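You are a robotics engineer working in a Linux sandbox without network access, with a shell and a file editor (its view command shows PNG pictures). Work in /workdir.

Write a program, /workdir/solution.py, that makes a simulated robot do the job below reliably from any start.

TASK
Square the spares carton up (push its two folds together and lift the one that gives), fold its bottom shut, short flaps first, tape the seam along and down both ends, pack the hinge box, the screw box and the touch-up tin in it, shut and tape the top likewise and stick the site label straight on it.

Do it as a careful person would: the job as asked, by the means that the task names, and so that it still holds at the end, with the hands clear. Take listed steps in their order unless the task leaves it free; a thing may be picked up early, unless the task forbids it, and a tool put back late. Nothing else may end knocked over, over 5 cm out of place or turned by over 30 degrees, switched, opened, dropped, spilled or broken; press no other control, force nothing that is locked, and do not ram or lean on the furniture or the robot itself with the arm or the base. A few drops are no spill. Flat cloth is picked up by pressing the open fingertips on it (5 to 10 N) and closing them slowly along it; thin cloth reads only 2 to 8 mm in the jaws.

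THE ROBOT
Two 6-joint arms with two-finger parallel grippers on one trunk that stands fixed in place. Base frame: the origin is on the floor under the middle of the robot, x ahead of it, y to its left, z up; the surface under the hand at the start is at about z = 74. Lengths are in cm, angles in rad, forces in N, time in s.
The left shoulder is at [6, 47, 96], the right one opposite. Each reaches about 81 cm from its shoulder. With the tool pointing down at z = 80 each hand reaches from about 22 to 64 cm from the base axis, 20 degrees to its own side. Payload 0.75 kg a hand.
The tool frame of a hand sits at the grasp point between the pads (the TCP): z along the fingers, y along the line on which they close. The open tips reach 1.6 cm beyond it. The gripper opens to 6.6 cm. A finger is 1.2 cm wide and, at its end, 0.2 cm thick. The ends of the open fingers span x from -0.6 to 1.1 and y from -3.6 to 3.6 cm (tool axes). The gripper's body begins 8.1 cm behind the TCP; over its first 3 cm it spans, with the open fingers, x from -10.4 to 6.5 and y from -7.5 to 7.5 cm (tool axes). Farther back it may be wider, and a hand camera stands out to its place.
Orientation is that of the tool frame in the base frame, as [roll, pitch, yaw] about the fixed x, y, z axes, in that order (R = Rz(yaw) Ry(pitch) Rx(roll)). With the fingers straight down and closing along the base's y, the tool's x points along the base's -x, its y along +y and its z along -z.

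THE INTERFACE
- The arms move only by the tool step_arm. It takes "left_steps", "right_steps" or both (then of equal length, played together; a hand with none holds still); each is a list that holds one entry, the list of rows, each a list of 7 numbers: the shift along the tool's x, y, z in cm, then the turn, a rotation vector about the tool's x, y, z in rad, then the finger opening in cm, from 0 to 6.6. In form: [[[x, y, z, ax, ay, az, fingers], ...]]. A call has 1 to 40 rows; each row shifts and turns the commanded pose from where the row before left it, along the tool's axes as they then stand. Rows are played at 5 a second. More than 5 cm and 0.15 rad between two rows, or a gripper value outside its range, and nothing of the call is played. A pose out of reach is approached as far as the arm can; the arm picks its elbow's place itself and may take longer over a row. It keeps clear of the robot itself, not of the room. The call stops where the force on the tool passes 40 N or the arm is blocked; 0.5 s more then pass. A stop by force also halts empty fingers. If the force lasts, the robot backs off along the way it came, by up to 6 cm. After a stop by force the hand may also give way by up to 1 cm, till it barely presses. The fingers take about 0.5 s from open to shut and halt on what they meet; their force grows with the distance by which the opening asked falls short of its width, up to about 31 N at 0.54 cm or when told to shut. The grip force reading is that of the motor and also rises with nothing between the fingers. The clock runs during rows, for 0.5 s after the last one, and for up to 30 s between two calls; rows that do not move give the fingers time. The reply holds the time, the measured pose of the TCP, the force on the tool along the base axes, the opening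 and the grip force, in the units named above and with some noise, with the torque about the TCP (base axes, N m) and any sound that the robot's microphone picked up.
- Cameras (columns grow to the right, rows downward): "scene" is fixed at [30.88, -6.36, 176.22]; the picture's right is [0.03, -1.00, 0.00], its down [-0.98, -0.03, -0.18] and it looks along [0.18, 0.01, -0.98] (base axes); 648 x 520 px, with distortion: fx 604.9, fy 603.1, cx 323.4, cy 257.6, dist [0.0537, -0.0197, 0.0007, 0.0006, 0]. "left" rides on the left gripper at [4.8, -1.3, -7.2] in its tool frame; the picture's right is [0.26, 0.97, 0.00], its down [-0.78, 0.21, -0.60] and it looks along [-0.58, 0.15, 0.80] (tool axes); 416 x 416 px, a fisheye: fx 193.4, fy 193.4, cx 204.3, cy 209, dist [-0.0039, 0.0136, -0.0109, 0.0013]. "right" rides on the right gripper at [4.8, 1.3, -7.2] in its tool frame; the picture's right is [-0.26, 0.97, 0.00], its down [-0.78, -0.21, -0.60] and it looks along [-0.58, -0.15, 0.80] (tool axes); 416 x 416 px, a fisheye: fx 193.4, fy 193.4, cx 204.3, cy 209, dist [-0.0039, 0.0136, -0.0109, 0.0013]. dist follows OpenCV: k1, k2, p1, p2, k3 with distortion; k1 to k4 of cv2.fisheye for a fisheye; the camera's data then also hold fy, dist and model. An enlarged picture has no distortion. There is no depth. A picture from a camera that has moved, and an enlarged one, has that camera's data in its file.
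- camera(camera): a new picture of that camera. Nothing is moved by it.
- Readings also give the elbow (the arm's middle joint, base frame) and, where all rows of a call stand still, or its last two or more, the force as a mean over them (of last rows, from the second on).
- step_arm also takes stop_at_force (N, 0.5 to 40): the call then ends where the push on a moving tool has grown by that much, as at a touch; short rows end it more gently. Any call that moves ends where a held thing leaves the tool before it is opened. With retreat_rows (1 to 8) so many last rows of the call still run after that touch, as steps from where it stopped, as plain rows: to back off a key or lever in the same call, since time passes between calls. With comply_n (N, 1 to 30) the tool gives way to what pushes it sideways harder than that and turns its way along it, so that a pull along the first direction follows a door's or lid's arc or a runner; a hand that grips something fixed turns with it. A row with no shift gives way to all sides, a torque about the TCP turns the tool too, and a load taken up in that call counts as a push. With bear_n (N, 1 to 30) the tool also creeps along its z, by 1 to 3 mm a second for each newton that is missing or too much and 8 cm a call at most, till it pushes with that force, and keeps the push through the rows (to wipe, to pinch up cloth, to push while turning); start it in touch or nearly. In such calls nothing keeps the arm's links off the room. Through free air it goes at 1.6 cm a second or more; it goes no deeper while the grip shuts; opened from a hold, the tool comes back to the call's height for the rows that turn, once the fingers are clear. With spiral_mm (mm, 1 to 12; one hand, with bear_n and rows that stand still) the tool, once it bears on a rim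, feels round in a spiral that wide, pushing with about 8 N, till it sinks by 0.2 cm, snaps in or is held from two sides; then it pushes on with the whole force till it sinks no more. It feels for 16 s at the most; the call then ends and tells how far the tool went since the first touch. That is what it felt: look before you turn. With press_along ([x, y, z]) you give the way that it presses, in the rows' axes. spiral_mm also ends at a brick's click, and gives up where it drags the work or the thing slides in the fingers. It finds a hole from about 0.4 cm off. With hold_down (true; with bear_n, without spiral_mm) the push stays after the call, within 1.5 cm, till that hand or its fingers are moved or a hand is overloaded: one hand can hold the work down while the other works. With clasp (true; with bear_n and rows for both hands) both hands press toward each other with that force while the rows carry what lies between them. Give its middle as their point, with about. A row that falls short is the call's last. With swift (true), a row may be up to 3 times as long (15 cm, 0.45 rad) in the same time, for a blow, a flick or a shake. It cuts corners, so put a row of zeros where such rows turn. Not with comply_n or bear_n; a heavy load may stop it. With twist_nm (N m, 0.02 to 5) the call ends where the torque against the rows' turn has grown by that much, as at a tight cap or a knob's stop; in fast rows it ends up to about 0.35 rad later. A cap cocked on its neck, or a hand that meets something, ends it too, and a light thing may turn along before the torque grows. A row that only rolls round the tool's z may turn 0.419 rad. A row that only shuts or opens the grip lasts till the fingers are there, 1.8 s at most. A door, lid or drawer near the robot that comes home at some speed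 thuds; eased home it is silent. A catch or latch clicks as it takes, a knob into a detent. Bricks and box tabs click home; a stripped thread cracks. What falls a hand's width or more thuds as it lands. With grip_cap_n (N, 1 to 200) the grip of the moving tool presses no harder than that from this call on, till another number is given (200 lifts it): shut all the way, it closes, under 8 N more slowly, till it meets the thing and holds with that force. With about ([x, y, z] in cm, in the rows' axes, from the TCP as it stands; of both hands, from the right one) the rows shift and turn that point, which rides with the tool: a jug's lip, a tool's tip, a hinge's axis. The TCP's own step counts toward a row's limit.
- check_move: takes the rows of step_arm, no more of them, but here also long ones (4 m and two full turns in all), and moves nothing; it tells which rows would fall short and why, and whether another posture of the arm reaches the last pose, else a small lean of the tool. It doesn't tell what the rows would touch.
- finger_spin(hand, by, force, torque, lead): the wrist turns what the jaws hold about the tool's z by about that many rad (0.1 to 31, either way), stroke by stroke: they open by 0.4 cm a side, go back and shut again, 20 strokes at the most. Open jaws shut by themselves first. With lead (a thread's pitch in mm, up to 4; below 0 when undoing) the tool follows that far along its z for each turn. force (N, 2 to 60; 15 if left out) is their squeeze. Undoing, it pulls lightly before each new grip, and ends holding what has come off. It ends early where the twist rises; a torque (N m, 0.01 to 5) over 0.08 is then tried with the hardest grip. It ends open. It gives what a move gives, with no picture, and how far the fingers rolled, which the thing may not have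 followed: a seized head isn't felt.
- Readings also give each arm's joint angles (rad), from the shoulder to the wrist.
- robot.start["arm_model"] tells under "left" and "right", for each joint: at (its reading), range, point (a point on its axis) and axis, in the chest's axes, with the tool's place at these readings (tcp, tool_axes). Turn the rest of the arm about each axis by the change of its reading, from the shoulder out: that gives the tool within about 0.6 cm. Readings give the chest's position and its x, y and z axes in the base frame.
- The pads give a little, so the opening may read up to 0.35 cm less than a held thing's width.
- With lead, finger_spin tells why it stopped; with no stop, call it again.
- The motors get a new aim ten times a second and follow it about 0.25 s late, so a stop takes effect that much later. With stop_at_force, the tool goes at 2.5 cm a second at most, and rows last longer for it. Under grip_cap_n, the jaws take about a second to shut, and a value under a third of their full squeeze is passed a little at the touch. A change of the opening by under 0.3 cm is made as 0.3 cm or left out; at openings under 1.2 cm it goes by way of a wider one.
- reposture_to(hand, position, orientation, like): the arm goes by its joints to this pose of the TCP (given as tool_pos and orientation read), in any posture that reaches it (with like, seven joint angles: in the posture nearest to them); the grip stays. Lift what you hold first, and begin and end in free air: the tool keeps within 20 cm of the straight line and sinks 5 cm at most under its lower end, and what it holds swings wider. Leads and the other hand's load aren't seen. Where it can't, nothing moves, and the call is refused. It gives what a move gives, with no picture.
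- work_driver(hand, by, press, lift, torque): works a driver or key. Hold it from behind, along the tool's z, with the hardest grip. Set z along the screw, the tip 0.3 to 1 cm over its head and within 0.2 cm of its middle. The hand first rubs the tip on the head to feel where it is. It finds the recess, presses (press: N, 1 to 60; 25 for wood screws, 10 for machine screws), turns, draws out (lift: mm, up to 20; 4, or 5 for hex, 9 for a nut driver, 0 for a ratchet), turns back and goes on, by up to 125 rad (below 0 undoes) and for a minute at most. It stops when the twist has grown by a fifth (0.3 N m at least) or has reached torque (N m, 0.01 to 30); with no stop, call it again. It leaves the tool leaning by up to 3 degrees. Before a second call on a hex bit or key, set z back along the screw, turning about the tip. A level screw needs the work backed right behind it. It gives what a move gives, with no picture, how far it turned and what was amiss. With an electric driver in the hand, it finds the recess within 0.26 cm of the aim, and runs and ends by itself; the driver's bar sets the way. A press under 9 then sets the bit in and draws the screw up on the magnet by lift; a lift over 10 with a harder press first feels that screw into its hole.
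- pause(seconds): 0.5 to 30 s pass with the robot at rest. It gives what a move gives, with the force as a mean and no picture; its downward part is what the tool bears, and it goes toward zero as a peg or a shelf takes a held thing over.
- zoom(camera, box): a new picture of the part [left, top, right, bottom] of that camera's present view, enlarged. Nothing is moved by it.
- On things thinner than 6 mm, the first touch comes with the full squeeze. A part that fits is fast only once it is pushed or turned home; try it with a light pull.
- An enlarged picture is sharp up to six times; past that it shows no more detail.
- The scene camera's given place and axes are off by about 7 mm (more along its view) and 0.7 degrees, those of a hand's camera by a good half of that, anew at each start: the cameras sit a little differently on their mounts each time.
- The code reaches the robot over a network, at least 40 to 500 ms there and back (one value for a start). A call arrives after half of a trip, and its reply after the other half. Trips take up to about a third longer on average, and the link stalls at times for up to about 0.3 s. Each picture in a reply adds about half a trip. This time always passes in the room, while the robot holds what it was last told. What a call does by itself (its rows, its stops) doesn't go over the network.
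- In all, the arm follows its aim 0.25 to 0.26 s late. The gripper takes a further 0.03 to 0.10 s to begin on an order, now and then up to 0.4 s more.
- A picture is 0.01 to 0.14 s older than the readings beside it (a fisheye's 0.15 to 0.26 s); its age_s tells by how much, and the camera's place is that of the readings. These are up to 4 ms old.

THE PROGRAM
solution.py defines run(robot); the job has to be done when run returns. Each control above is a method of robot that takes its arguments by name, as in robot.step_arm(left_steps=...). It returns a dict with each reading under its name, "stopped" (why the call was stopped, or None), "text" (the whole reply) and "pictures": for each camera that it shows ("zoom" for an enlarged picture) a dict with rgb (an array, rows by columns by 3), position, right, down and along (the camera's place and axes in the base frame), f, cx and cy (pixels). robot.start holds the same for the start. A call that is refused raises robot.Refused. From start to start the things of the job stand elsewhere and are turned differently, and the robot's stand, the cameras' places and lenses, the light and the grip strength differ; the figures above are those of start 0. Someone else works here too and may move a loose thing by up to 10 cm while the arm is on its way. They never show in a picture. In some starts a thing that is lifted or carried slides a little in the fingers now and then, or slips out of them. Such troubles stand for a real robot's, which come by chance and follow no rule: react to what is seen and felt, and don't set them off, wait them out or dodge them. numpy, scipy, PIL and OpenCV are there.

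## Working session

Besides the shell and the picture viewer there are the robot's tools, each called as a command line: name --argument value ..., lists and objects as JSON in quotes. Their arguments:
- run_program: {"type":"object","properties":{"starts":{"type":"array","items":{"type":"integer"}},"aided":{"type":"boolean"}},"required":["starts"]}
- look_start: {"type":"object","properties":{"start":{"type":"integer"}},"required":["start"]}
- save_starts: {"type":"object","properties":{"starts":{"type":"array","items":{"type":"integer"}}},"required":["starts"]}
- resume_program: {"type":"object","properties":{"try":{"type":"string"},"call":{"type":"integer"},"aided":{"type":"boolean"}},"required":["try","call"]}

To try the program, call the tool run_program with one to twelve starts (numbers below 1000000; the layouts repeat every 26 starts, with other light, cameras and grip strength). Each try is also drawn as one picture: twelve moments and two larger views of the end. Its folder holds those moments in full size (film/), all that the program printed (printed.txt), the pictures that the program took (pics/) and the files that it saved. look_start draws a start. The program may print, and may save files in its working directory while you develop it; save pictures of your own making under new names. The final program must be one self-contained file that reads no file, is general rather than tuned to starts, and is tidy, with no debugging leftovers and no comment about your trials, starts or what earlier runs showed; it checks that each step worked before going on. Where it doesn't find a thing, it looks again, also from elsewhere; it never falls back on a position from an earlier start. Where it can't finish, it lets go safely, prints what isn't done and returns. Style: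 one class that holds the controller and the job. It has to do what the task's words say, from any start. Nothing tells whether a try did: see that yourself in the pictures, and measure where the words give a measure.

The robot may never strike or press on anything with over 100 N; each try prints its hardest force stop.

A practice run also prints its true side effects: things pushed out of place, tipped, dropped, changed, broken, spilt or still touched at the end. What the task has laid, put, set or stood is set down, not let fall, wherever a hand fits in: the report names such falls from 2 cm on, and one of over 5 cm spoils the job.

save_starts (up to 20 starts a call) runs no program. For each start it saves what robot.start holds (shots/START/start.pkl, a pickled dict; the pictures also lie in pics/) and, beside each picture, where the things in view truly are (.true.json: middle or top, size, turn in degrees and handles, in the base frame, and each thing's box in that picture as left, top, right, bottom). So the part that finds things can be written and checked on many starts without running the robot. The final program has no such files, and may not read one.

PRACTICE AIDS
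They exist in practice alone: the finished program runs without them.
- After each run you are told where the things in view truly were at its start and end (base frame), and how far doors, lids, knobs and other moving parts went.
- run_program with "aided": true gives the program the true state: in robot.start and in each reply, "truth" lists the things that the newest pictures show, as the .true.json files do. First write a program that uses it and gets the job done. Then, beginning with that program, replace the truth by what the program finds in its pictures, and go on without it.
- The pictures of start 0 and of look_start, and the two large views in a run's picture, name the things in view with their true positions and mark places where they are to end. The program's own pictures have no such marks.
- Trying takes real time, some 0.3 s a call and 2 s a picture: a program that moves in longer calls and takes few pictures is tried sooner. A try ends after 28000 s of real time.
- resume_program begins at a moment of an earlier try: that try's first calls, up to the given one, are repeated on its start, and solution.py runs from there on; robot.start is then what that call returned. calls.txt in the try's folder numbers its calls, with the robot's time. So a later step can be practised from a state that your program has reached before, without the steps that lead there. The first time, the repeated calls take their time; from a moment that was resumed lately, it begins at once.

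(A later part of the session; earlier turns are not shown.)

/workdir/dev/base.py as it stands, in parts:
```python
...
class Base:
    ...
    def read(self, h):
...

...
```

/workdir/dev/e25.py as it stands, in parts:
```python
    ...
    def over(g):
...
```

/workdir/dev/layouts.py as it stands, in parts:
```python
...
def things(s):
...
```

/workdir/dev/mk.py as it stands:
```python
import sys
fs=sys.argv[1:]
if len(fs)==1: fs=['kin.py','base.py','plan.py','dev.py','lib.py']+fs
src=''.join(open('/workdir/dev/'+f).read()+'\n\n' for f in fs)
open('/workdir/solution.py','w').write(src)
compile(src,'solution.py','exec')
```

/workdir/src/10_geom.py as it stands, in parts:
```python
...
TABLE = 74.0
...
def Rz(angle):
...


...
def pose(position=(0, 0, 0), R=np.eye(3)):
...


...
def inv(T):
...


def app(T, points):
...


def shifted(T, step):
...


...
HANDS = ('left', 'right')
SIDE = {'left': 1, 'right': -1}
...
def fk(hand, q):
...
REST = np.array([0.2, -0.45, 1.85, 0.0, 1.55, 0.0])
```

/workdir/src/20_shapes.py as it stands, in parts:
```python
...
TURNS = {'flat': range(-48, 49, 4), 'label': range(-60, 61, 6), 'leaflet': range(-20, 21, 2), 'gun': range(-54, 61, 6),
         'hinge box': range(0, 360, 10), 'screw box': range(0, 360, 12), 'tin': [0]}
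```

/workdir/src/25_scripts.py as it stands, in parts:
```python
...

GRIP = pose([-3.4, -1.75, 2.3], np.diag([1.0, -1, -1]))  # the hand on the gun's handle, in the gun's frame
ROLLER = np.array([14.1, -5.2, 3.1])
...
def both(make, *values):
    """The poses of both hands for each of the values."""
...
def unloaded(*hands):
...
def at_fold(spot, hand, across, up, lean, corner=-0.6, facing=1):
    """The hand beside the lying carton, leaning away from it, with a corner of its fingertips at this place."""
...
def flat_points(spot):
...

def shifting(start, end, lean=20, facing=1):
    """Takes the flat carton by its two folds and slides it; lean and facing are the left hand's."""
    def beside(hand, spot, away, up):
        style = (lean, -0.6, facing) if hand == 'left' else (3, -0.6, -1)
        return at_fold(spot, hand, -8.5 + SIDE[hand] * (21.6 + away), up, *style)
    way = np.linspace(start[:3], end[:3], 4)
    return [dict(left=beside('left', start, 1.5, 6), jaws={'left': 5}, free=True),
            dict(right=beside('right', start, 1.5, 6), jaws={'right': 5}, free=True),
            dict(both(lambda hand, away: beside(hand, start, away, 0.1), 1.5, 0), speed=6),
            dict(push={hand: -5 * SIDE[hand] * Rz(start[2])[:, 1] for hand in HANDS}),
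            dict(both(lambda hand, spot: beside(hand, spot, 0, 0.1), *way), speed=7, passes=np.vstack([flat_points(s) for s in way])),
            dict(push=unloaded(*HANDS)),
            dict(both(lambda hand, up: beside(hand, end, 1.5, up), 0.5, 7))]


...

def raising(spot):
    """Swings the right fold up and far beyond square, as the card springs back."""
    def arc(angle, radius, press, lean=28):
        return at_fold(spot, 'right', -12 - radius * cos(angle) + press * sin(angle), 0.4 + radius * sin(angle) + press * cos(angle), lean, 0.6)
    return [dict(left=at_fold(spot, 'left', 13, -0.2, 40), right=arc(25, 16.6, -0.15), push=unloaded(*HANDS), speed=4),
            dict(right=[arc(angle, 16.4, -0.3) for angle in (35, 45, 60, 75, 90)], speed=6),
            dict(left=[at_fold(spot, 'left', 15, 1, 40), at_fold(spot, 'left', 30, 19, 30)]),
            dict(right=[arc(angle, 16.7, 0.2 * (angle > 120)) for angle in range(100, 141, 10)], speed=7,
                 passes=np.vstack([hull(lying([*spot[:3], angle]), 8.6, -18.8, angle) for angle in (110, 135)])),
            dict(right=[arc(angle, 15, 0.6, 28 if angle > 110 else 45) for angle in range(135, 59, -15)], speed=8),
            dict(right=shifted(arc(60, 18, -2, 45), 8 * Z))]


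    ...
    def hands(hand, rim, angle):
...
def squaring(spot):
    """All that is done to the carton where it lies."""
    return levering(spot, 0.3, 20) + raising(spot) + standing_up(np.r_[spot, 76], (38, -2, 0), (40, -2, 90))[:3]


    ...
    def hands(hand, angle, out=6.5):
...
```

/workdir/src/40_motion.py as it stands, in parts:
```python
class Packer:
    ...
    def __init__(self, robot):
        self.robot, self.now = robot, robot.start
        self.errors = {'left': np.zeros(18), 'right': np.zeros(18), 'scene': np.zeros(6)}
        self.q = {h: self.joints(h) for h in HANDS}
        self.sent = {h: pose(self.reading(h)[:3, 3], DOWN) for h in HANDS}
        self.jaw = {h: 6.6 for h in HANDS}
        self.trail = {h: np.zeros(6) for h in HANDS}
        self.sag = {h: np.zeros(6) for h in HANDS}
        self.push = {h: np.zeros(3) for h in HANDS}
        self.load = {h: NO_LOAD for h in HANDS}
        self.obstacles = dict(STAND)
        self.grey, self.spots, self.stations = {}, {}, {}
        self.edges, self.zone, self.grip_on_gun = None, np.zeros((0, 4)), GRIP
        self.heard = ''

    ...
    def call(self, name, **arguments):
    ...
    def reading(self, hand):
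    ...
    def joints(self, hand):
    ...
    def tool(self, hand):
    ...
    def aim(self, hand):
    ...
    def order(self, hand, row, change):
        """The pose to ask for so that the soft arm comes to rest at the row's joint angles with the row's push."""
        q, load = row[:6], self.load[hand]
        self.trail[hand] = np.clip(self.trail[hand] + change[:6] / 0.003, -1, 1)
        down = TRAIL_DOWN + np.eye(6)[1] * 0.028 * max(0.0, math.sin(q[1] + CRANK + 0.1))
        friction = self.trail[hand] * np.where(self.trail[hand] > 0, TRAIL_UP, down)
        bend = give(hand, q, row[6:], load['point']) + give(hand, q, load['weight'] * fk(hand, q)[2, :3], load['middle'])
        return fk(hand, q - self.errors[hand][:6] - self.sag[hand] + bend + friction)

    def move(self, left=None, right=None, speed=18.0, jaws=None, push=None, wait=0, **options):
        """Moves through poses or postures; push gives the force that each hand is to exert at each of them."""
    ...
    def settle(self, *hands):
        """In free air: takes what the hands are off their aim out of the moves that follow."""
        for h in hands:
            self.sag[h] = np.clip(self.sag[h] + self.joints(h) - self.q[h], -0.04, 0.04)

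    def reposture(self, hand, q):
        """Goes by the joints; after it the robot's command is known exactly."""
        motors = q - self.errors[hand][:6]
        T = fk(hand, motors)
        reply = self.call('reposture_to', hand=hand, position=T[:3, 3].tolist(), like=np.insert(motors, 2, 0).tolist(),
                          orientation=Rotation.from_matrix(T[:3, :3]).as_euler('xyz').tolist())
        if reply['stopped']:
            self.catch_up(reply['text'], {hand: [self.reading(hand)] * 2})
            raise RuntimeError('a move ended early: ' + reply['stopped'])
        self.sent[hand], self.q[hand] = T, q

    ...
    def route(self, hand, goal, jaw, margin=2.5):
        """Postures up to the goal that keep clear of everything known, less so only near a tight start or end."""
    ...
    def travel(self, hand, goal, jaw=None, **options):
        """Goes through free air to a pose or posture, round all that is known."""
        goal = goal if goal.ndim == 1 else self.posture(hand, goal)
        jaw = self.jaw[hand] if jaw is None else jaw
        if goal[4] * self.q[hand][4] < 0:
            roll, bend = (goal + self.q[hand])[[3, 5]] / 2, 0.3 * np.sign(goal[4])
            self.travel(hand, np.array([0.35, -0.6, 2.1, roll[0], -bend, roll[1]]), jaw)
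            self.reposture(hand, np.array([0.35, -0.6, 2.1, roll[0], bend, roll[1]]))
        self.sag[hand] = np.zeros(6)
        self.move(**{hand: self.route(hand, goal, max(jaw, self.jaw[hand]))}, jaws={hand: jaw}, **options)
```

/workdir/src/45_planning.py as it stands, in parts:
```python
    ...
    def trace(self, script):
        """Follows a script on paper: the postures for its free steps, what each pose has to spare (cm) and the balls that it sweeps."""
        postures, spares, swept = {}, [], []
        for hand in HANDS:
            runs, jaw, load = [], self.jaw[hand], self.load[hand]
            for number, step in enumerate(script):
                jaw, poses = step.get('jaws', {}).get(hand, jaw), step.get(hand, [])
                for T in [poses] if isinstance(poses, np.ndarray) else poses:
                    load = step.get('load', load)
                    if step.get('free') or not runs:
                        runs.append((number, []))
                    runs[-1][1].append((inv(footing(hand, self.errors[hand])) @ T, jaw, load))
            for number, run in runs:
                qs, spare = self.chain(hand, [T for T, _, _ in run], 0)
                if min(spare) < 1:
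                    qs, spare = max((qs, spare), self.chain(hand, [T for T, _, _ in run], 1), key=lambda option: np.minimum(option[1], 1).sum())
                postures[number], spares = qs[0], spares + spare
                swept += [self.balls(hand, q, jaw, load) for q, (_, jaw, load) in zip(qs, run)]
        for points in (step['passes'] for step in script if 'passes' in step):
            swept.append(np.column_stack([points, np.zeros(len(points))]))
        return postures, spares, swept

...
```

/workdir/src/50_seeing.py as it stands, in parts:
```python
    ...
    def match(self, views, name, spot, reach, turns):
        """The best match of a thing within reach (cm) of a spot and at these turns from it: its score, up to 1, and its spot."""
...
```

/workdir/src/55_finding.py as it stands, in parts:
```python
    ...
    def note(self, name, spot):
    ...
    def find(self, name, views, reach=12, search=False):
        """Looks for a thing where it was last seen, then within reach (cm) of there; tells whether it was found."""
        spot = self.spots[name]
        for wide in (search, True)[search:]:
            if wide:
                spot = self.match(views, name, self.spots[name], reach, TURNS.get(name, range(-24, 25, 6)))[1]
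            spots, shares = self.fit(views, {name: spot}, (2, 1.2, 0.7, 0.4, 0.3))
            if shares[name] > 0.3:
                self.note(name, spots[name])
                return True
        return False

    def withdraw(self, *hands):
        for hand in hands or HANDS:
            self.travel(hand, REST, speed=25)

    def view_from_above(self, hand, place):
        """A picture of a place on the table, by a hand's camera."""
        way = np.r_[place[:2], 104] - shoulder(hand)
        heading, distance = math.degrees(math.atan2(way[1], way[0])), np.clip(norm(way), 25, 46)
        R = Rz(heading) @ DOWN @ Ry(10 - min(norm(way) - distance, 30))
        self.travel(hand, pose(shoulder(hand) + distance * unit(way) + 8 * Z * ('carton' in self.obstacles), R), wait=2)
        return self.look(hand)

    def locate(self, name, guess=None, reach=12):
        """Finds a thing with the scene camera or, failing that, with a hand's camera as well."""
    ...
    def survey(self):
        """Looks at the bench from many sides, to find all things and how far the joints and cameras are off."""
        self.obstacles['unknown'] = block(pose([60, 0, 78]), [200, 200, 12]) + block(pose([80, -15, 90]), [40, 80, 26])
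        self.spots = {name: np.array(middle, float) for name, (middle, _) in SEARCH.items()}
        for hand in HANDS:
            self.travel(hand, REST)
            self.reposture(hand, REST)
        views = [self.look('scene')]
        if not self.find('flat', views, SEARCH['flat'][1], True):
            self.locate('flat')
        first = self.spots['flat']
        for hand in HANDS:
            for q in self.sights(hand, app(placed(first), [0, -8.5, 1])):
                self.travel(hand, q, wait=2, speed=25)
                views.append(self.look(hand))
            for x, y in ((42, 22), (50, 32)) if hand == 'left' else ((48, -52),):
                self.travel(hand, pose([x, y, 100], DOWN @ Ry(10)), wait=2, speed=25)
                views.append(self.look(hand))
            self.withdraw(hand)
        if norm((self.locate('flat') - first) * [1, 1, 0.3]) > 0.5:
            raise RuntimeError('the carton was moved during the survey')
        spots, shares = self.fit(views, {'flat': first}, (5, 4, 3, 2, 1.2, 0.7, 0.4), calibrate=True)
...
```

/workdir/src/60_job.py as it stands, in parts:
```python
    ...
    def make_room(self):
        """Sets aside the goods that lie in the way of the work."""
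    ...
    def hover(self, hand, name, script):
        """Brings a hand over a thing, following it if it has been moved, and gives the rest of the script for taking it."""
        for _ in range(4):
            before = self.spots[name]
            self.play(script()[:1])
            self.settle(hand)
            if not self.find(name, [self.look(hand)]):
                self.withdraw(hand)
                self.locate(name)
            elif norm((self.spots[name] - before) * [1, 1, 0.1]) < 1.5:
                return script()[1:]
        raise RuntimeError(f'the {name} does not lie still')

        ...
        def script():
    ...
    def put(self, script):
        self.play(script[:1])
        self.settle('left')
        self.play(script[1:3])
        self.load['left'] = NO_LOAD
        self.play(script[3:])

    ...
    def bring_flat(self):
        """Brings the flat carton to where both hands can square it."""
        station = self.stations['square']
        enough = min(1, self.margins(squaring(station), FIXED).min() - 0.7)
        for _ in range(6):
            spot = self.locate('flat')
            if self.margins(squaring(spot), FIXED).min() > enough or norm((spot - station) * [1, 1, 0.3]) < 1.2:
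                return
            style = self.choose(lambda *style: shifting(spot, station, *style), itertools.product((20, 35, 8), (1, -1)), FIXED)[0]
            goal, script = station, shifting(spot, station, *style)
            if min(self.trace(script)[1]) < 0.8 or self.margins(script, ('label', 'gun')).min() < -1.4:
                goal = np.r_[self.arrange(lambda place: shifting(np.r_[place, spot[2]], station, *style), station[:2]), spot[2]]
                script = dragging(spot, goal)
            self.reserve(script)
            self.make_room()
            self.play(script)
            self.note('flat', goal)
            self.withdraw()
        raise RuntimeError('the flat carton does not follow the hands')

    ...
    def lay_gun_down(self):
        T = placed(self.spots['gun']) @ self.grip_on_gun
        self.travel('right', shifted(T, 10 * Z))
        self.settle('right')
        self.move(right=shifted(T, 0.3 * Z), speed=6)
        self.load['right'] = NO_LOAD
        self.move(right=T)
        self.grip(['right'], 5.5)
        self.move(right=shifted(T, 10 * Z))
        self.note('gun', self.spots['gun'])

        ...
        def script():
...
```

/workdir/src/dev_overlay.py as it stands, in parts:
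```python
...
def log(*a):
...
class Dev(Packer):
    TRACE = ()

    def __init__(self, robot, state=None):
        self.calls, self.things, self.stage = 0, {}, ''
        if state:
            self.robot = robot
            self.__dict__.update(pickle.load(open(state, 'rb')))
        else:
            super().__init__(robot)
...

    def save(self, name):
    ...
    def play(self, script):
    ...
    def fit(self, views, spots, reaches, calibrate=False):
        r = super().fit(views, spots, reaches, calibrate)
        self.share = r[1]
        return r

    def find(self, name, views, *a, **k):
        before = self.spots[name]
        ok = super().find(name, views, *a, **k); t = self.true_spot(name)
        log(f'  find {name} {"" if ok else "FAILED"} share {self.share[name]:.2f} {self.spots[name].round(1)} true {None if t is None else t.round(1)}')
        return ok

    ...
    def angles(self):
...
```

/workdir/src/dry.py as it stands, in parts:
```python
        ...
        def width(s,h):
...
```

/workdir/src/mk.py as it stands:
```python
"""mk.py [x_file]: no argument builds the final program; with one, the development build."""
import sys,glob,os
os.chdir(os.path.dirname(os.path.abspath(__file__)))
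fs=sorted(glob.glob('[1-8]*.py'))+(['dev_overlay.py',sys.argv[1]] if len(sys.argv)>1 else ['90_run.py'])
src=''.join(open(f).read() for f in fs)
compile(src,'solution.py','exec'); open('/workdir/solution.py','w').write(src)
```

```bash
cd /workdir/src; python3 - <<'E'
s=open('40_motion.py').read()
s=s.replace('''        self.sag = {h: np.zeros(6) for h in HANDS}
''','')
s=s.replace("q - self.errors[hand][:6] - self.sag[hand] + bend + friction","q - self.errors[hand][:6] + bend + friction")
s=s.replace('''        """In free air: takes what the hands are off their aim out of the moves that follow."""
        for h in hands:
            self.sag[h] = np.clip(self.sag[h] + self.joints(h) - self.q[h], -0.04, 0.04)
''','''        """In free air: takes what the hands are off their aim out of the moves that follow."""
        for h in hands:
            self.sent[h] = self.reading(h) @ inv(fk(h, self.q[h] - self.errors[h][:6])) @ self.sent[h]
''')
s=s.replace('''        """Goes by the joints; after it the robot's command is known exactly."""
''','''        """Goes by the joints, as a wrist has to in order to flip over."""
''')
s=s.replace('''        self.sag[hand] = np.zeros(6)
        self.move(**{hand: self.route(hand, goal, max(jaw, self.jaw[hand]))}, jaws={hand: jaw}, **options)
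''','''        self.move(**{hand: self.route(hand, goal, max(jaw, self.jaw[hand]))}, jaws={hand: jaw}, wait=1, **options)
        self.settle(hand)
''')
open('40_motion.py','w').write(s)
s=open('55_finding.py').read()
s=s.replace('''        for hand in HANDS:
            self.travel(hand, REST)
            self.reposture(hand, REST)
''','''        self.withdraw()
''').replace(", wait=2, speed=25)",", speed=25)").replace("R), wait=2)","R))")
open('55_finding.py','w').write(s)
s=open('60_job.py').read()
s=s.replace("            self.settle(hand)\n","").replace("        self.settle('right')\n","")
s=s.replace('''        self.play(script[:1])
        self.settle('left')
        self.play(script[1:3])
''','''        self.play(script[:3])
''')
open('60_job.py','w').write(s)
E
cat > x_lever.py <<'E'


def run(robot):
    b = Dev(robot, '/workdir/runs/061_start26/make_room.pkl')
    b.withdraw()
    def land(spot, L, R):
        b.play([dict(left=L(6), jaws={'left': 4}, free=True), dict(right=R(6), jaws={'right': 4}, free=True), dict(left=L(1), right=R(1), speed=8),
                dict(left=L(-0.15), right=R(-0.15), push={'left': -6 * Z, 'right': -6 * Z}, speed=3, wait=1)])
        fl = {h: b.tool(h)[2, 3] - f(0)[2, 3] for h, f in (('left', L), ('right', R))}
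        log('floor', fl); return fl
    for lean, corner, forces in ((20, 1.0, (8, 12, 16, 20, 24)), (20, 0.8, (12, 16, 20, 24)), (20, 1.2, (12, 16, 20, 24)), (12, 1.0, (12, 16, 20, 24)), (28, 1.0, (12, 16, 20, 24))):
        spot = b.locate('flat'); across = Rz(spot[2])[:, 1]
        log('--- lean', lean, 'corner', corner)
        fl = land(spot, lambda up: at_fold(spot, 'left', 13.7, up, lean), lambda up: at_fold(spot, 'right', -31, up, 28))
        def R(v, up): return at_fold(spot, 'right', v, fl['right'] + up, 28, 0.6)
        def height(): return app(b.tool('right'), [0.6, 0, 1.6])[2] - TABLE - fl['right']
        here = b.tool('left')
        b.move(left=here, right=R(-30, corner + 0.8), push={'left': -15 * Z, 'right': 0 * Z}, speed=4)
        b.move(right=R(-29.7, corner + 0.15), speed=3); b.settle('right'); log('h', height())
        b.move(right=R(-29.7, corner), speed=3); log('h', height())
        b.move(right=R(-28.3, corner), speed=3); log('h', height())
        for F in forces:
            try:
                b.move(push={'left': -15 * Z - 0.5 * F * across, 'right': F * across}); log('h', height())
                b.move(right=R(-28.3, corner + 1.5), speed=3)
            except RuntimeError as e:
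                break
            b.call('camera', camera='left'); log('F', F); b.angles()
            op = b.things['left wall']['now'] > 3.5
            b.move(right=R(-28.3, corner), speed=3)
            if op: break
        b.move(push={'left': -5 * Z, 'right': 0 * Z})
        b.move(left=at_fold(spot, 'left', 14.5, 3, lean), right=R(-30, 3), push=unloaded(*HANDS))
        b.move(left=at_fold(spot, 'left', 14.5, 8, lean), right=R(-30, 8))
        b.withdraw()
E
python3 mk.py x_lever.py
```

```text
(no output)
```

resume_program --try "061_start26" --call 84 --aided true

```text
start 26: the program crashed; ended at 364 s after 127 calls; force stops 0; side effects: none; picture: runs/062_start26/film.png
truly, at the start (base frame, cm): spares carton middle [50.0, -11.5, 74.2], turned -90.0 degrees; hinge box middle [45.9, 22.0, 75.8], turned -91.0 degrees; spares carton inside top [45.5, -11.5, 82.8], turned -90.0 degrees; screw box middle [46.3, 9.3, 75.9], turned -115.0 degrees; touch-up tin middle [33.6, 8.6, 76.0], turned -113.0 degrees; site label middle [60.5, 13.0, 81.5], turned -90.0 degrees; spares carton back bottom flap middle [40.6, -28.5, 75.2], turned to 0.0 degrees (shut 90.0, open 0.0); spares carton back wall middle [50.0, -28.5, 75.2], turned to 178.0 degrees (shut 90.0, open 0.0); spares carton front bottom flap middle [40.6, -11.5, 74.2], turned to 0.0 degrees (shut 90.0, open 0.0); spares carton left bottom flap middle [41.0, -8.0, 74.9], turned to 0.0 degrees (shut 90.0, open 0.0); spares carton left wall middle [50.0, -8.0, 74.9], turned to 2.0 degrees (shut 90.0, open 0.0); spares carton back top flap middle [59.4, -28.5, 75.2], turned to 0.0 degrees (shut 90.0, open 0.0); spares carton front top flap middle [59.4, -11.5, 74.2], turned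 to 0.0 degrees (shut 90.0, open 0.0); spares carton left top flap middle [59.0, -8.0, 74.9], turned to 0.0 degrees (shut 90.0, open 0.0); label feeder middle [63.1, 13.0, 77.7], turned -90.0 degrees; red tape gun middle [50.9, -53.3, 76.9], turned 5.0 degrees
truly, at the end (base frame, cm): spares carton middle [53.5, -23.8, 74.2], turned -84.0 degrees; hinge box middle [46.6, 26.4, 75.8], turned 0.0 degrees; spares carton inside top [49.1, -24.3, 82.8], turned -84.0 degrees; screw box middle [60.2, 26.4, 75.9], turned -90.0 degrees; touch-up tin middle [36.7, 36.4, 76.0], turned -113.0 degrees; site label middle [60.5, 13.0, 81.5], turned -90.0 degrees; spares carton back bottom flap middle [46.0, -41.7, 75.1], turned to 0.3 degrees (shut 90.0, open 0.0); spares carton front bottom flap middle [44.2, -24.8, 74.2], turned to 0.0 degrees (shut 90.0, open 0.0); spares carton back wall middle [55.3, -40.7, 75.2], turned to 178.0 degrees (shut 90.0, open 0.0); spares carton left bottom flap middle [44.2, -21.3, 74.9], turned to 0.1 degrees (shut 90.0, open 0.0); red tape gun middle [51.7, -59.0, 76.9], turned -3.0 degrees
truly, parts that move: spares carton back bottom flap turns from 90 (shut) to 0 (open) degrees: 0 at the start, 0 to 0.4 on the way, 0.3 at the end; spares carton back wall turns from 90 (shut) to 0 (open) degrees: 178 at the start, 178 to 178 on the way, 178 at the end; spares carton front bottom flap turns from 90 (shut) to 0 (open) degrees: 0 at the start, 0 to 0 on the way, 0 at the end; spares carton left bottom flap turns from 90 (shut) to 0 (open) degrees: 0 at the start, 0 to 0.1 on the way, 0.1 at the end; spares carton left wall turns from 90 (shut) to 0 (open) degrees: 2 at the start, 2 to 2 on the way, 2 at the end; spares carton back top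 flap turns from 90 (shut) to 0 (open) degrees: 0 at the start, 0 to 0 on the way, 0 at the end; spares carton front top flap turns from 90 (shut) to 0 (open) degrees: 0 at the start, 0 to 0 on the way, 0 at the end; spares carton left top flap turns from 90 (shut) to 0 (open) degrees: 0 at the start, 0 to 0.1 on the way, 0.1 at the end
Traceback (most recent call last):
  File "solution.py", line 1737, in run
    fl = land(spot, lambda up: at_fold(spot, 'left', 13.7, up, lean), lambda up: at_fold(spot, 'right', -31, up, 28))
  File "solution.py", line 1730, in land
    b.play([dict(left=L(6), jaws={'left': 4}, free=True), dict(right=R(6), jaws={'right': 4}, free=True), dict(left=L(1), right=R(1), speed=8),
    ~~~~~~^^^^^^^^^^^^^^^^^^^^^^^^^^^^^^^^^^^^^^^^^^^^^^^^^^^^^^^^^^^^^^^^^^^^^^^^^^^^^^^^^^^^^^^^^^^^^^^^^^^^^^^^^^^^^^^^^^^^^^^^^^^^^^^^^^^^^
  File "solution.py", line 1640, in play
    super().play(script)
    ~~~~~~~~~~~~^^^^^^^^
  File "solution.py", line 1136, in play
    raise RuntimeError('the work is out of reach')
RuntimeError: the work is out of reach
```

```bash
cd /workdir/runs; cut -c1-170 062_start26/log.txt | head -70
```

```text
[85]  L p[ 31.1  42.  110.3] e[-0.3 -0.2 -0.4] F[ 1. -1. -2.] w6.19
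[86]  R p[ 31.2 -42.4 111.4] e[ 0.1 -0.1 -0.2] F[ 4. -0.  3.] w6.6
  find flat  share 1.00 [ 50.2 -10.9   0.5] true [ 50.  -11.5   0. ]
--- lean 20 corner 1.0
  tight land:1730 r2gun#4=-1.3 r3gun#4=-2.1
[88] land:1730 L p[48.7  2.9 81.2] e[ 0.1  0.1 -0.6] F[-8.  6.  1.] w3.89
[89] land:1730 R p[ 49.1 -42.1  81.4] e[ 0.2  0.1 -0.3] F[-5.  1.  2.] w4.0
[90] land:1730 L p[48.4  3.  76.3] e[-0.2  0.2 -0.4] F[-2.  1.  2.] w3.89 R p[ 48.8 -42.2  76.8] e[-0.2 -0.   0.1] F[-2. -0.  2.] w4.0
[91] land:1730 L p[48.5  3.1 75.6] e[-0.1  0.3  0. ] F[-8.  8. 15.] w3.82 R p[ 49.1 -41.7  75.9] e[0.1 0.4 0.3] F[-6.  1. 13.] w4.0
floor {'left': np.float64(-0.12810867212373012), 'right': np.float64(0.1862495204548935)}
[92]  L p[48.2  3.2 75.6] e[-0.3  0.1  0. ] F[ 10. -11.   5.] w4.1 R p[ 49.2 -42.2  77.6] e[0.2 0.  0.5] F[ 7.  0. -3.] w4.0
[93]  R p[ 49.  -41.9  76.6] e[0.  0.  0.1] F[ 3. -0.  3.] w4.0
h 1.2610931704858643
[94]  R p[ 48.9 -41.9  76.3] e[-0.  0. -0.] F[ 0. -1.  3.] w4.0
h 0.9846146107459646
[95]  R p[ 48.9 -40.7  76.2] e[-0.1 -0.2 -0.2] F[ 3. -1.  0.] w4.0
h 0.8368444915311954
[96]  L p[48.1  3.5 75.6] e[-0.4  0.4  0. ] F[-5.  8.  6.] w4.1 R p[ 48.9 -40.4  76.1] e[-0.1  0.1 -0.2] F[ 0. -7.  0.] w4.0
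h 0.820258849956673
[97]  R p[ 48.4 -38.   78.1] e[-0.6  2.5  0.3] F[ 6.  1. -4.] w4.0
F 8
       T bbf=0 fbf=0 lbf=0 btf=0 ftf=0 ltf=0 bw=178 lw=2 | spares [49.9, -10.3, 74.2] y-91.0 t0 | inside [45.5, -10.3, 82.9] y-91.0 tNone
[99]  R p[ 48.2 -38.1  76.8] e[-0.7  2.4  0.5] F[-9. -3. 14.] w3.97
[100]  L p[48.1  3.5 75.6] e[-0.4  0.4  0. ] F[2. 3. 8.] w4.06 R p[ 48.4 -38.1  76.8] e[-0.6  2.4  0.4] F[-4. -6. 15.] w3.97
h 1.4586902150075503
[101]  R p[ 48.1 -37.   78.2] e[-0.8  3.5  0.4] F[ 5.  1. -4.] w4.0
F 12
       T bbf=0 fbf=0 lbf=0 btf=0 ftf=0 ltf=0 bw=178 lw=2 | spares [49.4, -11.7, 74.2] y-88.0 t0 | inside [44.9, -11.9, 82.8] y-88.0 tNone
[103]  R p[ 48.1 -37.1  76.8] e[-0.9  3.4  0.5] F[-7. -2. 13.] w3.94
[104]  L p[46.8  2.2 75.7] e[-1.7 -0.9  0.1] F[-0.  2.  1.] w4.12 R p[ 48.  -36.6  76.4] e[-1.   3.9  0.1] F[-1. -2.  5.] w4.0
h 1.1498966023303012
[105]  R p[ 47.9 -36.   78.3] e[-1.1  4.5  0.5] F[ 6.  0. -4.] w4.0
F 16
       T bbf=0 fbf=0 lbf=0 btf=0 ftf=0 ltf=0 bw=178 lw=2 | spares [49.2, -11.9, 74.6] y-87.0 t2 | inside [44.7, -12.5, 83.3] y-87.0 tNone
[107]  R p[ 47.7 -36.   76.5] e[-1.3  4.5  0.2] F[-5. -2.  5.] w3.98
[108]  L p[46.5  1.9 75.6] e[-1.9 -1.2  0. ] F[1. 1. 2.] w4.1 R p[ 47.7 -35.8  76.5] e[-1.3  4.7  0.2] F[-3. -3.  5.] w4.0
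h 1.2220740795769132
[109]  R p[ 47.5 -34.8  78.3] e[-1.5  5.7  0.5] F[ 6.  0. -4.] w4.0
F 20
       T bbf=0 fbf=0 lbf=0 btf=0 ftf=0 ltf=0 bw=178 lw=2 | spares [48.9, -12.6, 74.6] y-85.0 t2 | inside [44.5, -13.2, 83.3] y-85.0 tNone
[111]  R p[ 47.3 -34.8  76.6] e[-1.7  5.7  0.2] F[-5. -2.  6.] w3.98
[112]  L p[45.9  1.3 75.6] e[-2.6 -1.8  0.1] F[-2.  4.  1.] w4.1 R p[ 47.4 -34.7  76.6] e[-1.6  5.8  0.3] F[-5. -3.  6.] w3.98
h 1.3304481347476411
[113]  R p[ 47.1 -33.9  78.3] e[-1.8  6.7  0.5] F[ 4.  0. -5.] w4.0
F 24
       T bbf=0 fbf=0 lbf=0 btf=0 ftf=0 ltf=0 bw=178 lw=2 | spares [48.6, -13.0, 74.6] y-84.0 t2 | inside [44.2, -13.8, 83.3] y-84.0 tNone
[115]  R p[ 47.1 -33.8  76.6] e[-1.9  6.7  0.3] F[-2. -1.  4.] w3.98
[116]  L p[48.4  3.5 75.8] e[-0.1  0.4  0.2] F[ 5. -3. -2.] w4.1 R p[ 48.7 -38.9  76.6] e[-0.2  1.6  0.3] F[-1.  5.  9.] w4.01
[117]  L p[48.7  3.8 78.9] e[0.1 0.2 0.2] F[ 8. -8. -5.] w4.1 R p[ 49.  -42.2  78.6] e[0.  0.  0.3] F[-0.  0. -4.] w4.0
[118]  L p[48.8  3.9 83.9] e[0.2 0.3 0.2] F[ 1. -1. -4.] w4.1 R p[ 49.1 -42.1  83.7] e[0.1 0.1 0.4] F[-1.  1. -4.] w4.0
[119]  L p[ 31.2  42.7 110.6] e[-0.1  0.5 -0.1] F[ 3. -2.  1.] w4.1
[120]  R p[ 31.1 -42.3 111.4] e[-0.  -0.1 -0.2] F[4. 1. 3.] w4.0
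  find flat  share 0.40 [ 48.9 -10.8   8.6] true [ 49.6 -17.8   8. ]
--- lean 20 corner 0.8
  tight land:1730 r2gun#9=-1.3 r3gun#9=-2.0
[122] land:1730 L p[45.6  2.4 81.7] e[ 0.3 -0.1 -0. ] F[-6.  5.  2.] w4.1
[123] land:1730 R p[ 52.3 -42.   82.1] e[ 0.2 -0.1  0.4] F[-7.  0.  1.] w4.0
[124] land:1730 L p[45.2  2.7 76.6] e[-0.2  0.2 -0.1] F[-1.  0.  2.] w4.1 R p[ 52.  -41.9  76.6] e[-0.1 -0.1 -0.1] F[-2. -0.  2.] w4.0
[125] land:1730 L p[45.2  2.8 75.6] e[-0.1  0.2  0. ] F[-9. 11. 15.] w4.06 R p[ 52.2 -42.   76.4] e[ 0.1 -0.1  0.8] F[-14.  -2.  27.] w4.03
floor {'left': np.float64(-0.14648360926013027), 'right': np.float64(0.6912080244488834)}
[126]  L p[45.1  2.8 75.6] e[-0.1  0.   0. ] F[ 5. -6.  6.] w4.1 R p[ 52.3 -42.   77.7] e[ 0.3 -0.1  0.3] F[ 7. -1. -4.] w4.0
[127]  R p[ 52.  -41.4  76.6] e[-0.1  0.2 -0.1] F[ 1. -0.  2.] w4.0
h 0.7996015654684925
[128]  R p[ 52.  -41.4  76.5] e[-0.1  0.3 -0.1] F[ 1. -0.  2.] w4.0
h 0.6767235489393357
[129]  R p[ 52.  -40.1  77. ] e[0.1 0.1 0.4] F[ 6. -0. -4.] w4.0
h 1.2041301090942085
[130]  L p[45.1  2.8 75.6] e[-0.1  0.   0. ] F[ 6. -2.  6.] w4.09 R p[ 51.3 -36.3  77.2] e[-0.6  4.   0.6] F[ 4. -0. -3.] w4.0
h 1.377582148541606
[131]  R p[ 51.  -36.3  78.4] e[-0.9  3.9  0.3] F[ 7. -0. -5.] w4.0
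```

```bash
cd /workdir/src; python3 - <<'E'
s=open('25_scripts.py').read()
a=s.index("def shifting("); b=s.index("def raising(")
s=s[:a]+'''def landing(hands, jaw):
    """Sets both hands' fingertips on the table, to feel its height; hands gives their poses at a height."""
    return [dict(left=hands('left', 6), jaws={'left': jaw}, free=True), dict(right=hands('right', 6), jaws={'right': jaw}, free=True),
            dict(both(hands, 1), speed=8, settle=HANDS),
            dict(both(hands, 0), push=dict.fromkeys(HANDS, -12 * Z), speed=3, wait=1, feel=HANDS)]


def shifting(start, end, lean=20, facing=1):
    """Takes the flat carton by its two folds and slides it; lean and facing are the left hand's."""
    def beside(hand, spot, away, up):
        style = (lean, -0.6, facing) if hand == 'left' else (3, -0.6, -1)
        return at_fold(spot, hand, -8.5 + SIDE[hand] * (21.6 + away), up, *style)
    way = np.linspace(start[:3], end[:3], 4)
    return landing(lambda hand, up: beside(hand, start, 1.2, up), 5) + [
        dict(both(lambda hand, up: beside(hand, start, 1.2, up), 1), push=unloaded(*HANDS), speed=5),
        dict(both(lambda hand, away: beside(hand, start, away, 0.2), 1, 0), speed=4),
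        dict(push={hand: -4 * SIDE[hand] * Rz(start[2])[:, 1] for hand in HANDS}),
        dict(both(lambda hand, spot: beside(hand, spot, 0, 0.2), *way), speed=7, passes=np.vstack([flat_points(s) for s in way])),
        dict(push=unloaded(*HANDS)),
        dict(both(lambda hand, up: beside(hand, end, 1.5, up), 0.7, 7))]


def levering(spot, height, force):
    """Pushes the flat carton's folds together and lifts the right one."""
    def right(across, up):
        return at_fold(spot, 'right', across, up, 28, 0.6)
    across = Rz(spot[2])[:, 1]
    return landing(lambda hand, up: at_fold(spot, hand, *((13.6, up, 20) if hand == 'left' else (-31, up, 28))), 4) + [
        dict(right=right(-29.8, height + 0.9), push={'left': -20 * Z, 'right': 0 * Z}, speed=4),
        dict(right=right(-29.6, height + 0.2), speed=3, settle=['right']),
        dict(right=[right(-29.5, height), right(-28.3, height)], speed=2, passes=flat_points(spot)),
        dict(push={'left': -20 * Z - 0.4 * force * across, 'right': force * across}, wait=1),
        dict(right=right(-28.3, height + 1.5), speed=3),
        dict(right=right(-28.2, 3.9), push={'left': -12 * Z - 2 * across, 'right': 5 * across}, speed=3)]


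'''+s[b:]
open('25_scripts.py','w').write(s)
s=open('45_planning.py').read()
a=s.index("        for number, step in enumerate(script):\n            self.heard")
s=s[:a]+'''        table = dict.fromkeys(HANDS, 0 * Z)
        for number, step in enumerate(script):
            self.heard = ''
            if step.get('free'):
                hand = 'left' if 'left' in step else 'right'
                self.travel(hand, postures[number], step.get('jaws', {}).get(hand))
            else:
                self.move(**{key: [shifted(T, table[key]) for T in np.reshape(value, (-1, 4, 4))] if key in HANDS else value
                             for key, value in step.items() if key not in REMARKS})
            self.settle(*step.get('settle', ()))
            for hand in step.get('feel', ()):
                table[hand] = (self.tool(hand) - self.aim(hand))[2, 3] * Z
                if table[hand][2] > 0.4:
                    raise RuntimeError(f'the {hand} hand did not come down to the table')
            if any(not 0.05 < self.width(hand) < 0.9 for hand in step.get('holding', ())):
                raise RuntimeError('a flap is not in the jaws')
            if step.get('sound', '') not in self.heard:
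                raise RuntimeError('the tape did not ' + step['sound'])
'''
open('45_planning.py','w').write(s)
s=open('25_scripts.py').read()
s=s.replace("GRIP = pose(","REMARKS = ('passes', 'rests', 'holding', 'sound', 'settle', 'feel')\nGRIP = pose(",1)
open('25_scripts.py','w').write(s)
s=open('55_finding.py').read()
a=s.index("        spot = self.spots[name]\n        for wide"); b=s.index("    def withdraw")
s=s[:a]+'''        def fitted(guess):
            spots, shares = self.fit(views, {name: guess}, (2, 1.2, 0.7, 0.4, 0.3))
            return shares[name], spots[name]
        share, spot = (0, None) if search else fitted(self.spots[name])
        if share < 0.8:
            guess = self.match(views, name, self.spots[name], reach, TURNS.get(name, range(-24, 25, 6)))[1]
            share, spot = max((share, spot), fitted(guess), key=lambda result: result[0])
        if share > 0.4:
            self.note(name, spot)
        return share > 0.4

'''+s[b:]
open('55_finding.py','w').write(s)
s=open('60_job.py').read()
s=s.replace("levering(spot, 0.3, 20)","levering(spot, 1.0, 20)")
open('60_job.py','w').write(s)
s=open('25_scripts.py').read()
s=s.replace("levering(spot, 0.3, 20)","levering(spot, 1.0, 20)")
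open('25_scripts.py','w').write(s)
s=open('dev_overlay.py').read()
s=s.replace("        self.share = r[1]\n","        self.share.append(r[1])\n").replace("        before = self.spots[name]\n","        self.share = []\n").replace("share {self.share[name]:.2f}","share {np.round([s[name] for s in self.share], 2)}").replace("    TRACE = ()\n","    TRACE = ()\n    share = []\n")
s=s.replace("        r = super().fit(views, spots, reaches, calibrate)\n","        r = super().fit(views, spots, reaches, calibrate)\n        if not isinstance(self.share, list): self.share = []\n")
open('dev_overlay.py','w').write(s)
E
cat > x_lever.py <<'E'


def run(robot):
    b = Dev(robot, '/workdir/runs/061_start26/make_room.pkl')
    b.withdraw()
    b.stations['square'] = np.array([45, -9, -3.])
    spot = b.locate('flat'); b.play(shifting(spot, b.stations['square'])); b.note('flat', b.stations['square']); b.withdraw(); b.save('shifted')
    for height, F in ((1.0, 20), (1.0, 14), (1.0, 9), (0.8, 20), (1.15, 20), (0.65, 20)):
        spot = b.locate('flat')
        log('--- height', height, 'F', F)
        s = levering(spot, height, F)
        try:
            b.play(s[:-1])
        except RuntimeError as e:
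            log(e)
        b.call('camera', camera='right'); b.call('camera', camera='left'); b.angles()
        b.move(right=shifted(b.aim('right'), -1.4 * Z), speed=3)
        b.move(push={'left': -5 * Z, 'right': 0 * Z})
        b.move(left=at_fold(spot, 'left', 14.5, 3, 20), right=at_fold(spot, 'right', -31, 3, 28), push=unloaded(*HANDS))
        b.move(left=at_fold(spot, 'left', 14.5, 8, 20), right=at_fold(spot, 'right', -31, 8, 28))
        b.withdraw()
E
python3 mk.py x_lever.py
```

```text
(no output)
```

resume_program --try "061_start26" --call 84 --aided true

```text
start 26: the program ran to its end; ended at 419 s after 123 calls; force stops 0; side effects: none; picture: runs/063_start26/film.png
truly, at the start (base frame, cm): spares carton middle [50.0, -11.5, 74.2], turned -90.0 degrees; hinge box middle [45.9, 22.0, 75.8], turned -91.0 degrees; spares carton inside top [45.5, -11.5, 82.8], turned -90.0 degrees; screw box middle [46.3, 9.3, 75.9], turned -115.0 degrees; touch-up tin middle [33.6, 8.6, 76.0], turned -113.0 degrees; site label middle [60.5, 13.0, 81.5], turned -90.0 degrees; spares carton back bottom flap middle [40.6, -28.5, 75.2], turned to 0.0 degrees (shut 90.0, open 0.0); spares carton back wall middle [50.0, -28.5, 75.2], turned to 178.0 degrees (shut 90.0, open 0.0); spares carton front bottom flap middle [40.6, -11.5, 74.2], turned to 0.0 degrees (shut 90.0, open 0.0); spares carton left bottom flap middle [41.0, -8.0, 74.9], turned to 0.0 degrees (shut 90.0, open 0.0); spares carton left wall middle [50.0, -8.0, 74.9], turned to 2.0 degrees (shut 90.0, open 0.0); spares carton back top flap middle [59.4, -28.5, 75.2], turned to 0.0 degrees (shut 90.0, open 0.0); spares carton front top flap middle [59.4, -11.5, 74.2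], turned to 0.0 degrees (shut 90.0, open 0.0); spares carton left top flap middle [59.0, -8.0, 74.9], turned to 0.0 degrees (shut 90.0, open 0.0); label feeder middle [63.1, 13.0, 77.7], turned -90.0 degrees; red tape gun middle [50.9, -53.3, 76.9], turned 5.0 degrees
truly, at the end (base frame, cm): spares carton middle [45.8, -5.6, 74.2], turned -97.0 degrees; hinge box middle [46.6, 26.4, 75.8], turned 0.0 degrees; spares carton inside top [41.4, -5.1, 82.8], turned -97.0 degrees; screw box middle [60.2, 26.4, 75.9], turned -90.0 degrees; touch-up tin middle [36.7, 36.4, 76.0], turned -113.0 degrees; site label middle [60.5, 13.0, 81.5], turned -90.0 degrees; spares carton back bottom flap middle [34.5, -21.3, 75.1], turned to 0.2 degrees (shut 90.0, open 0.0); red tape gun middle [50.9, -53.3, 76.9], turned 5.0 degrees; spares carton back wall middle [43.8, -22.5, 75.2], turned to 178.0 degrees (shut 90.0, open 0.0)
truly, parts that move: spares carton back bottom flap turns from 90 (shut) to 0 (open) degrees: 0 at the start, 0 to 0.2 on the way, 0.2 at the end; spares carton back wall turns from 90 (shut) to 0 (open) degrees: 178 at the start, 171 to 178 on the way, 178 at the end; spares carton front bottom flap turns from 90 (shut) to 0 (open) degrees: 0 at the start, 0 to 0.1 on the way, 0 at the end; spares carton left bottom flap turns from 90 (shut) to 0 (open) degrees: 0 at the start, 0 to 0.1 on the way, 0.1 at the end; spares carton left wall turns from 90 (shut) to 0 (open) degrees: 2 at the start, 2 to 9 on the way, 2 at the end; spares carton back top flap turns from 90 (shut) to 0 (open) degrees: 0 at the start, 0 to 0.2 on the way, 0.2 at the end; spares carton front top flap turns from 90 (shut) to 0 (open) degrees: 0 at the start, 0 to 0.1 on the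 way, 0.1 at the end; spares carton left top flap turns from 90 (shut) to 0 (open) degrees: 0 at the start, 0 to 0.1 on the way, 0.1 at the end
```

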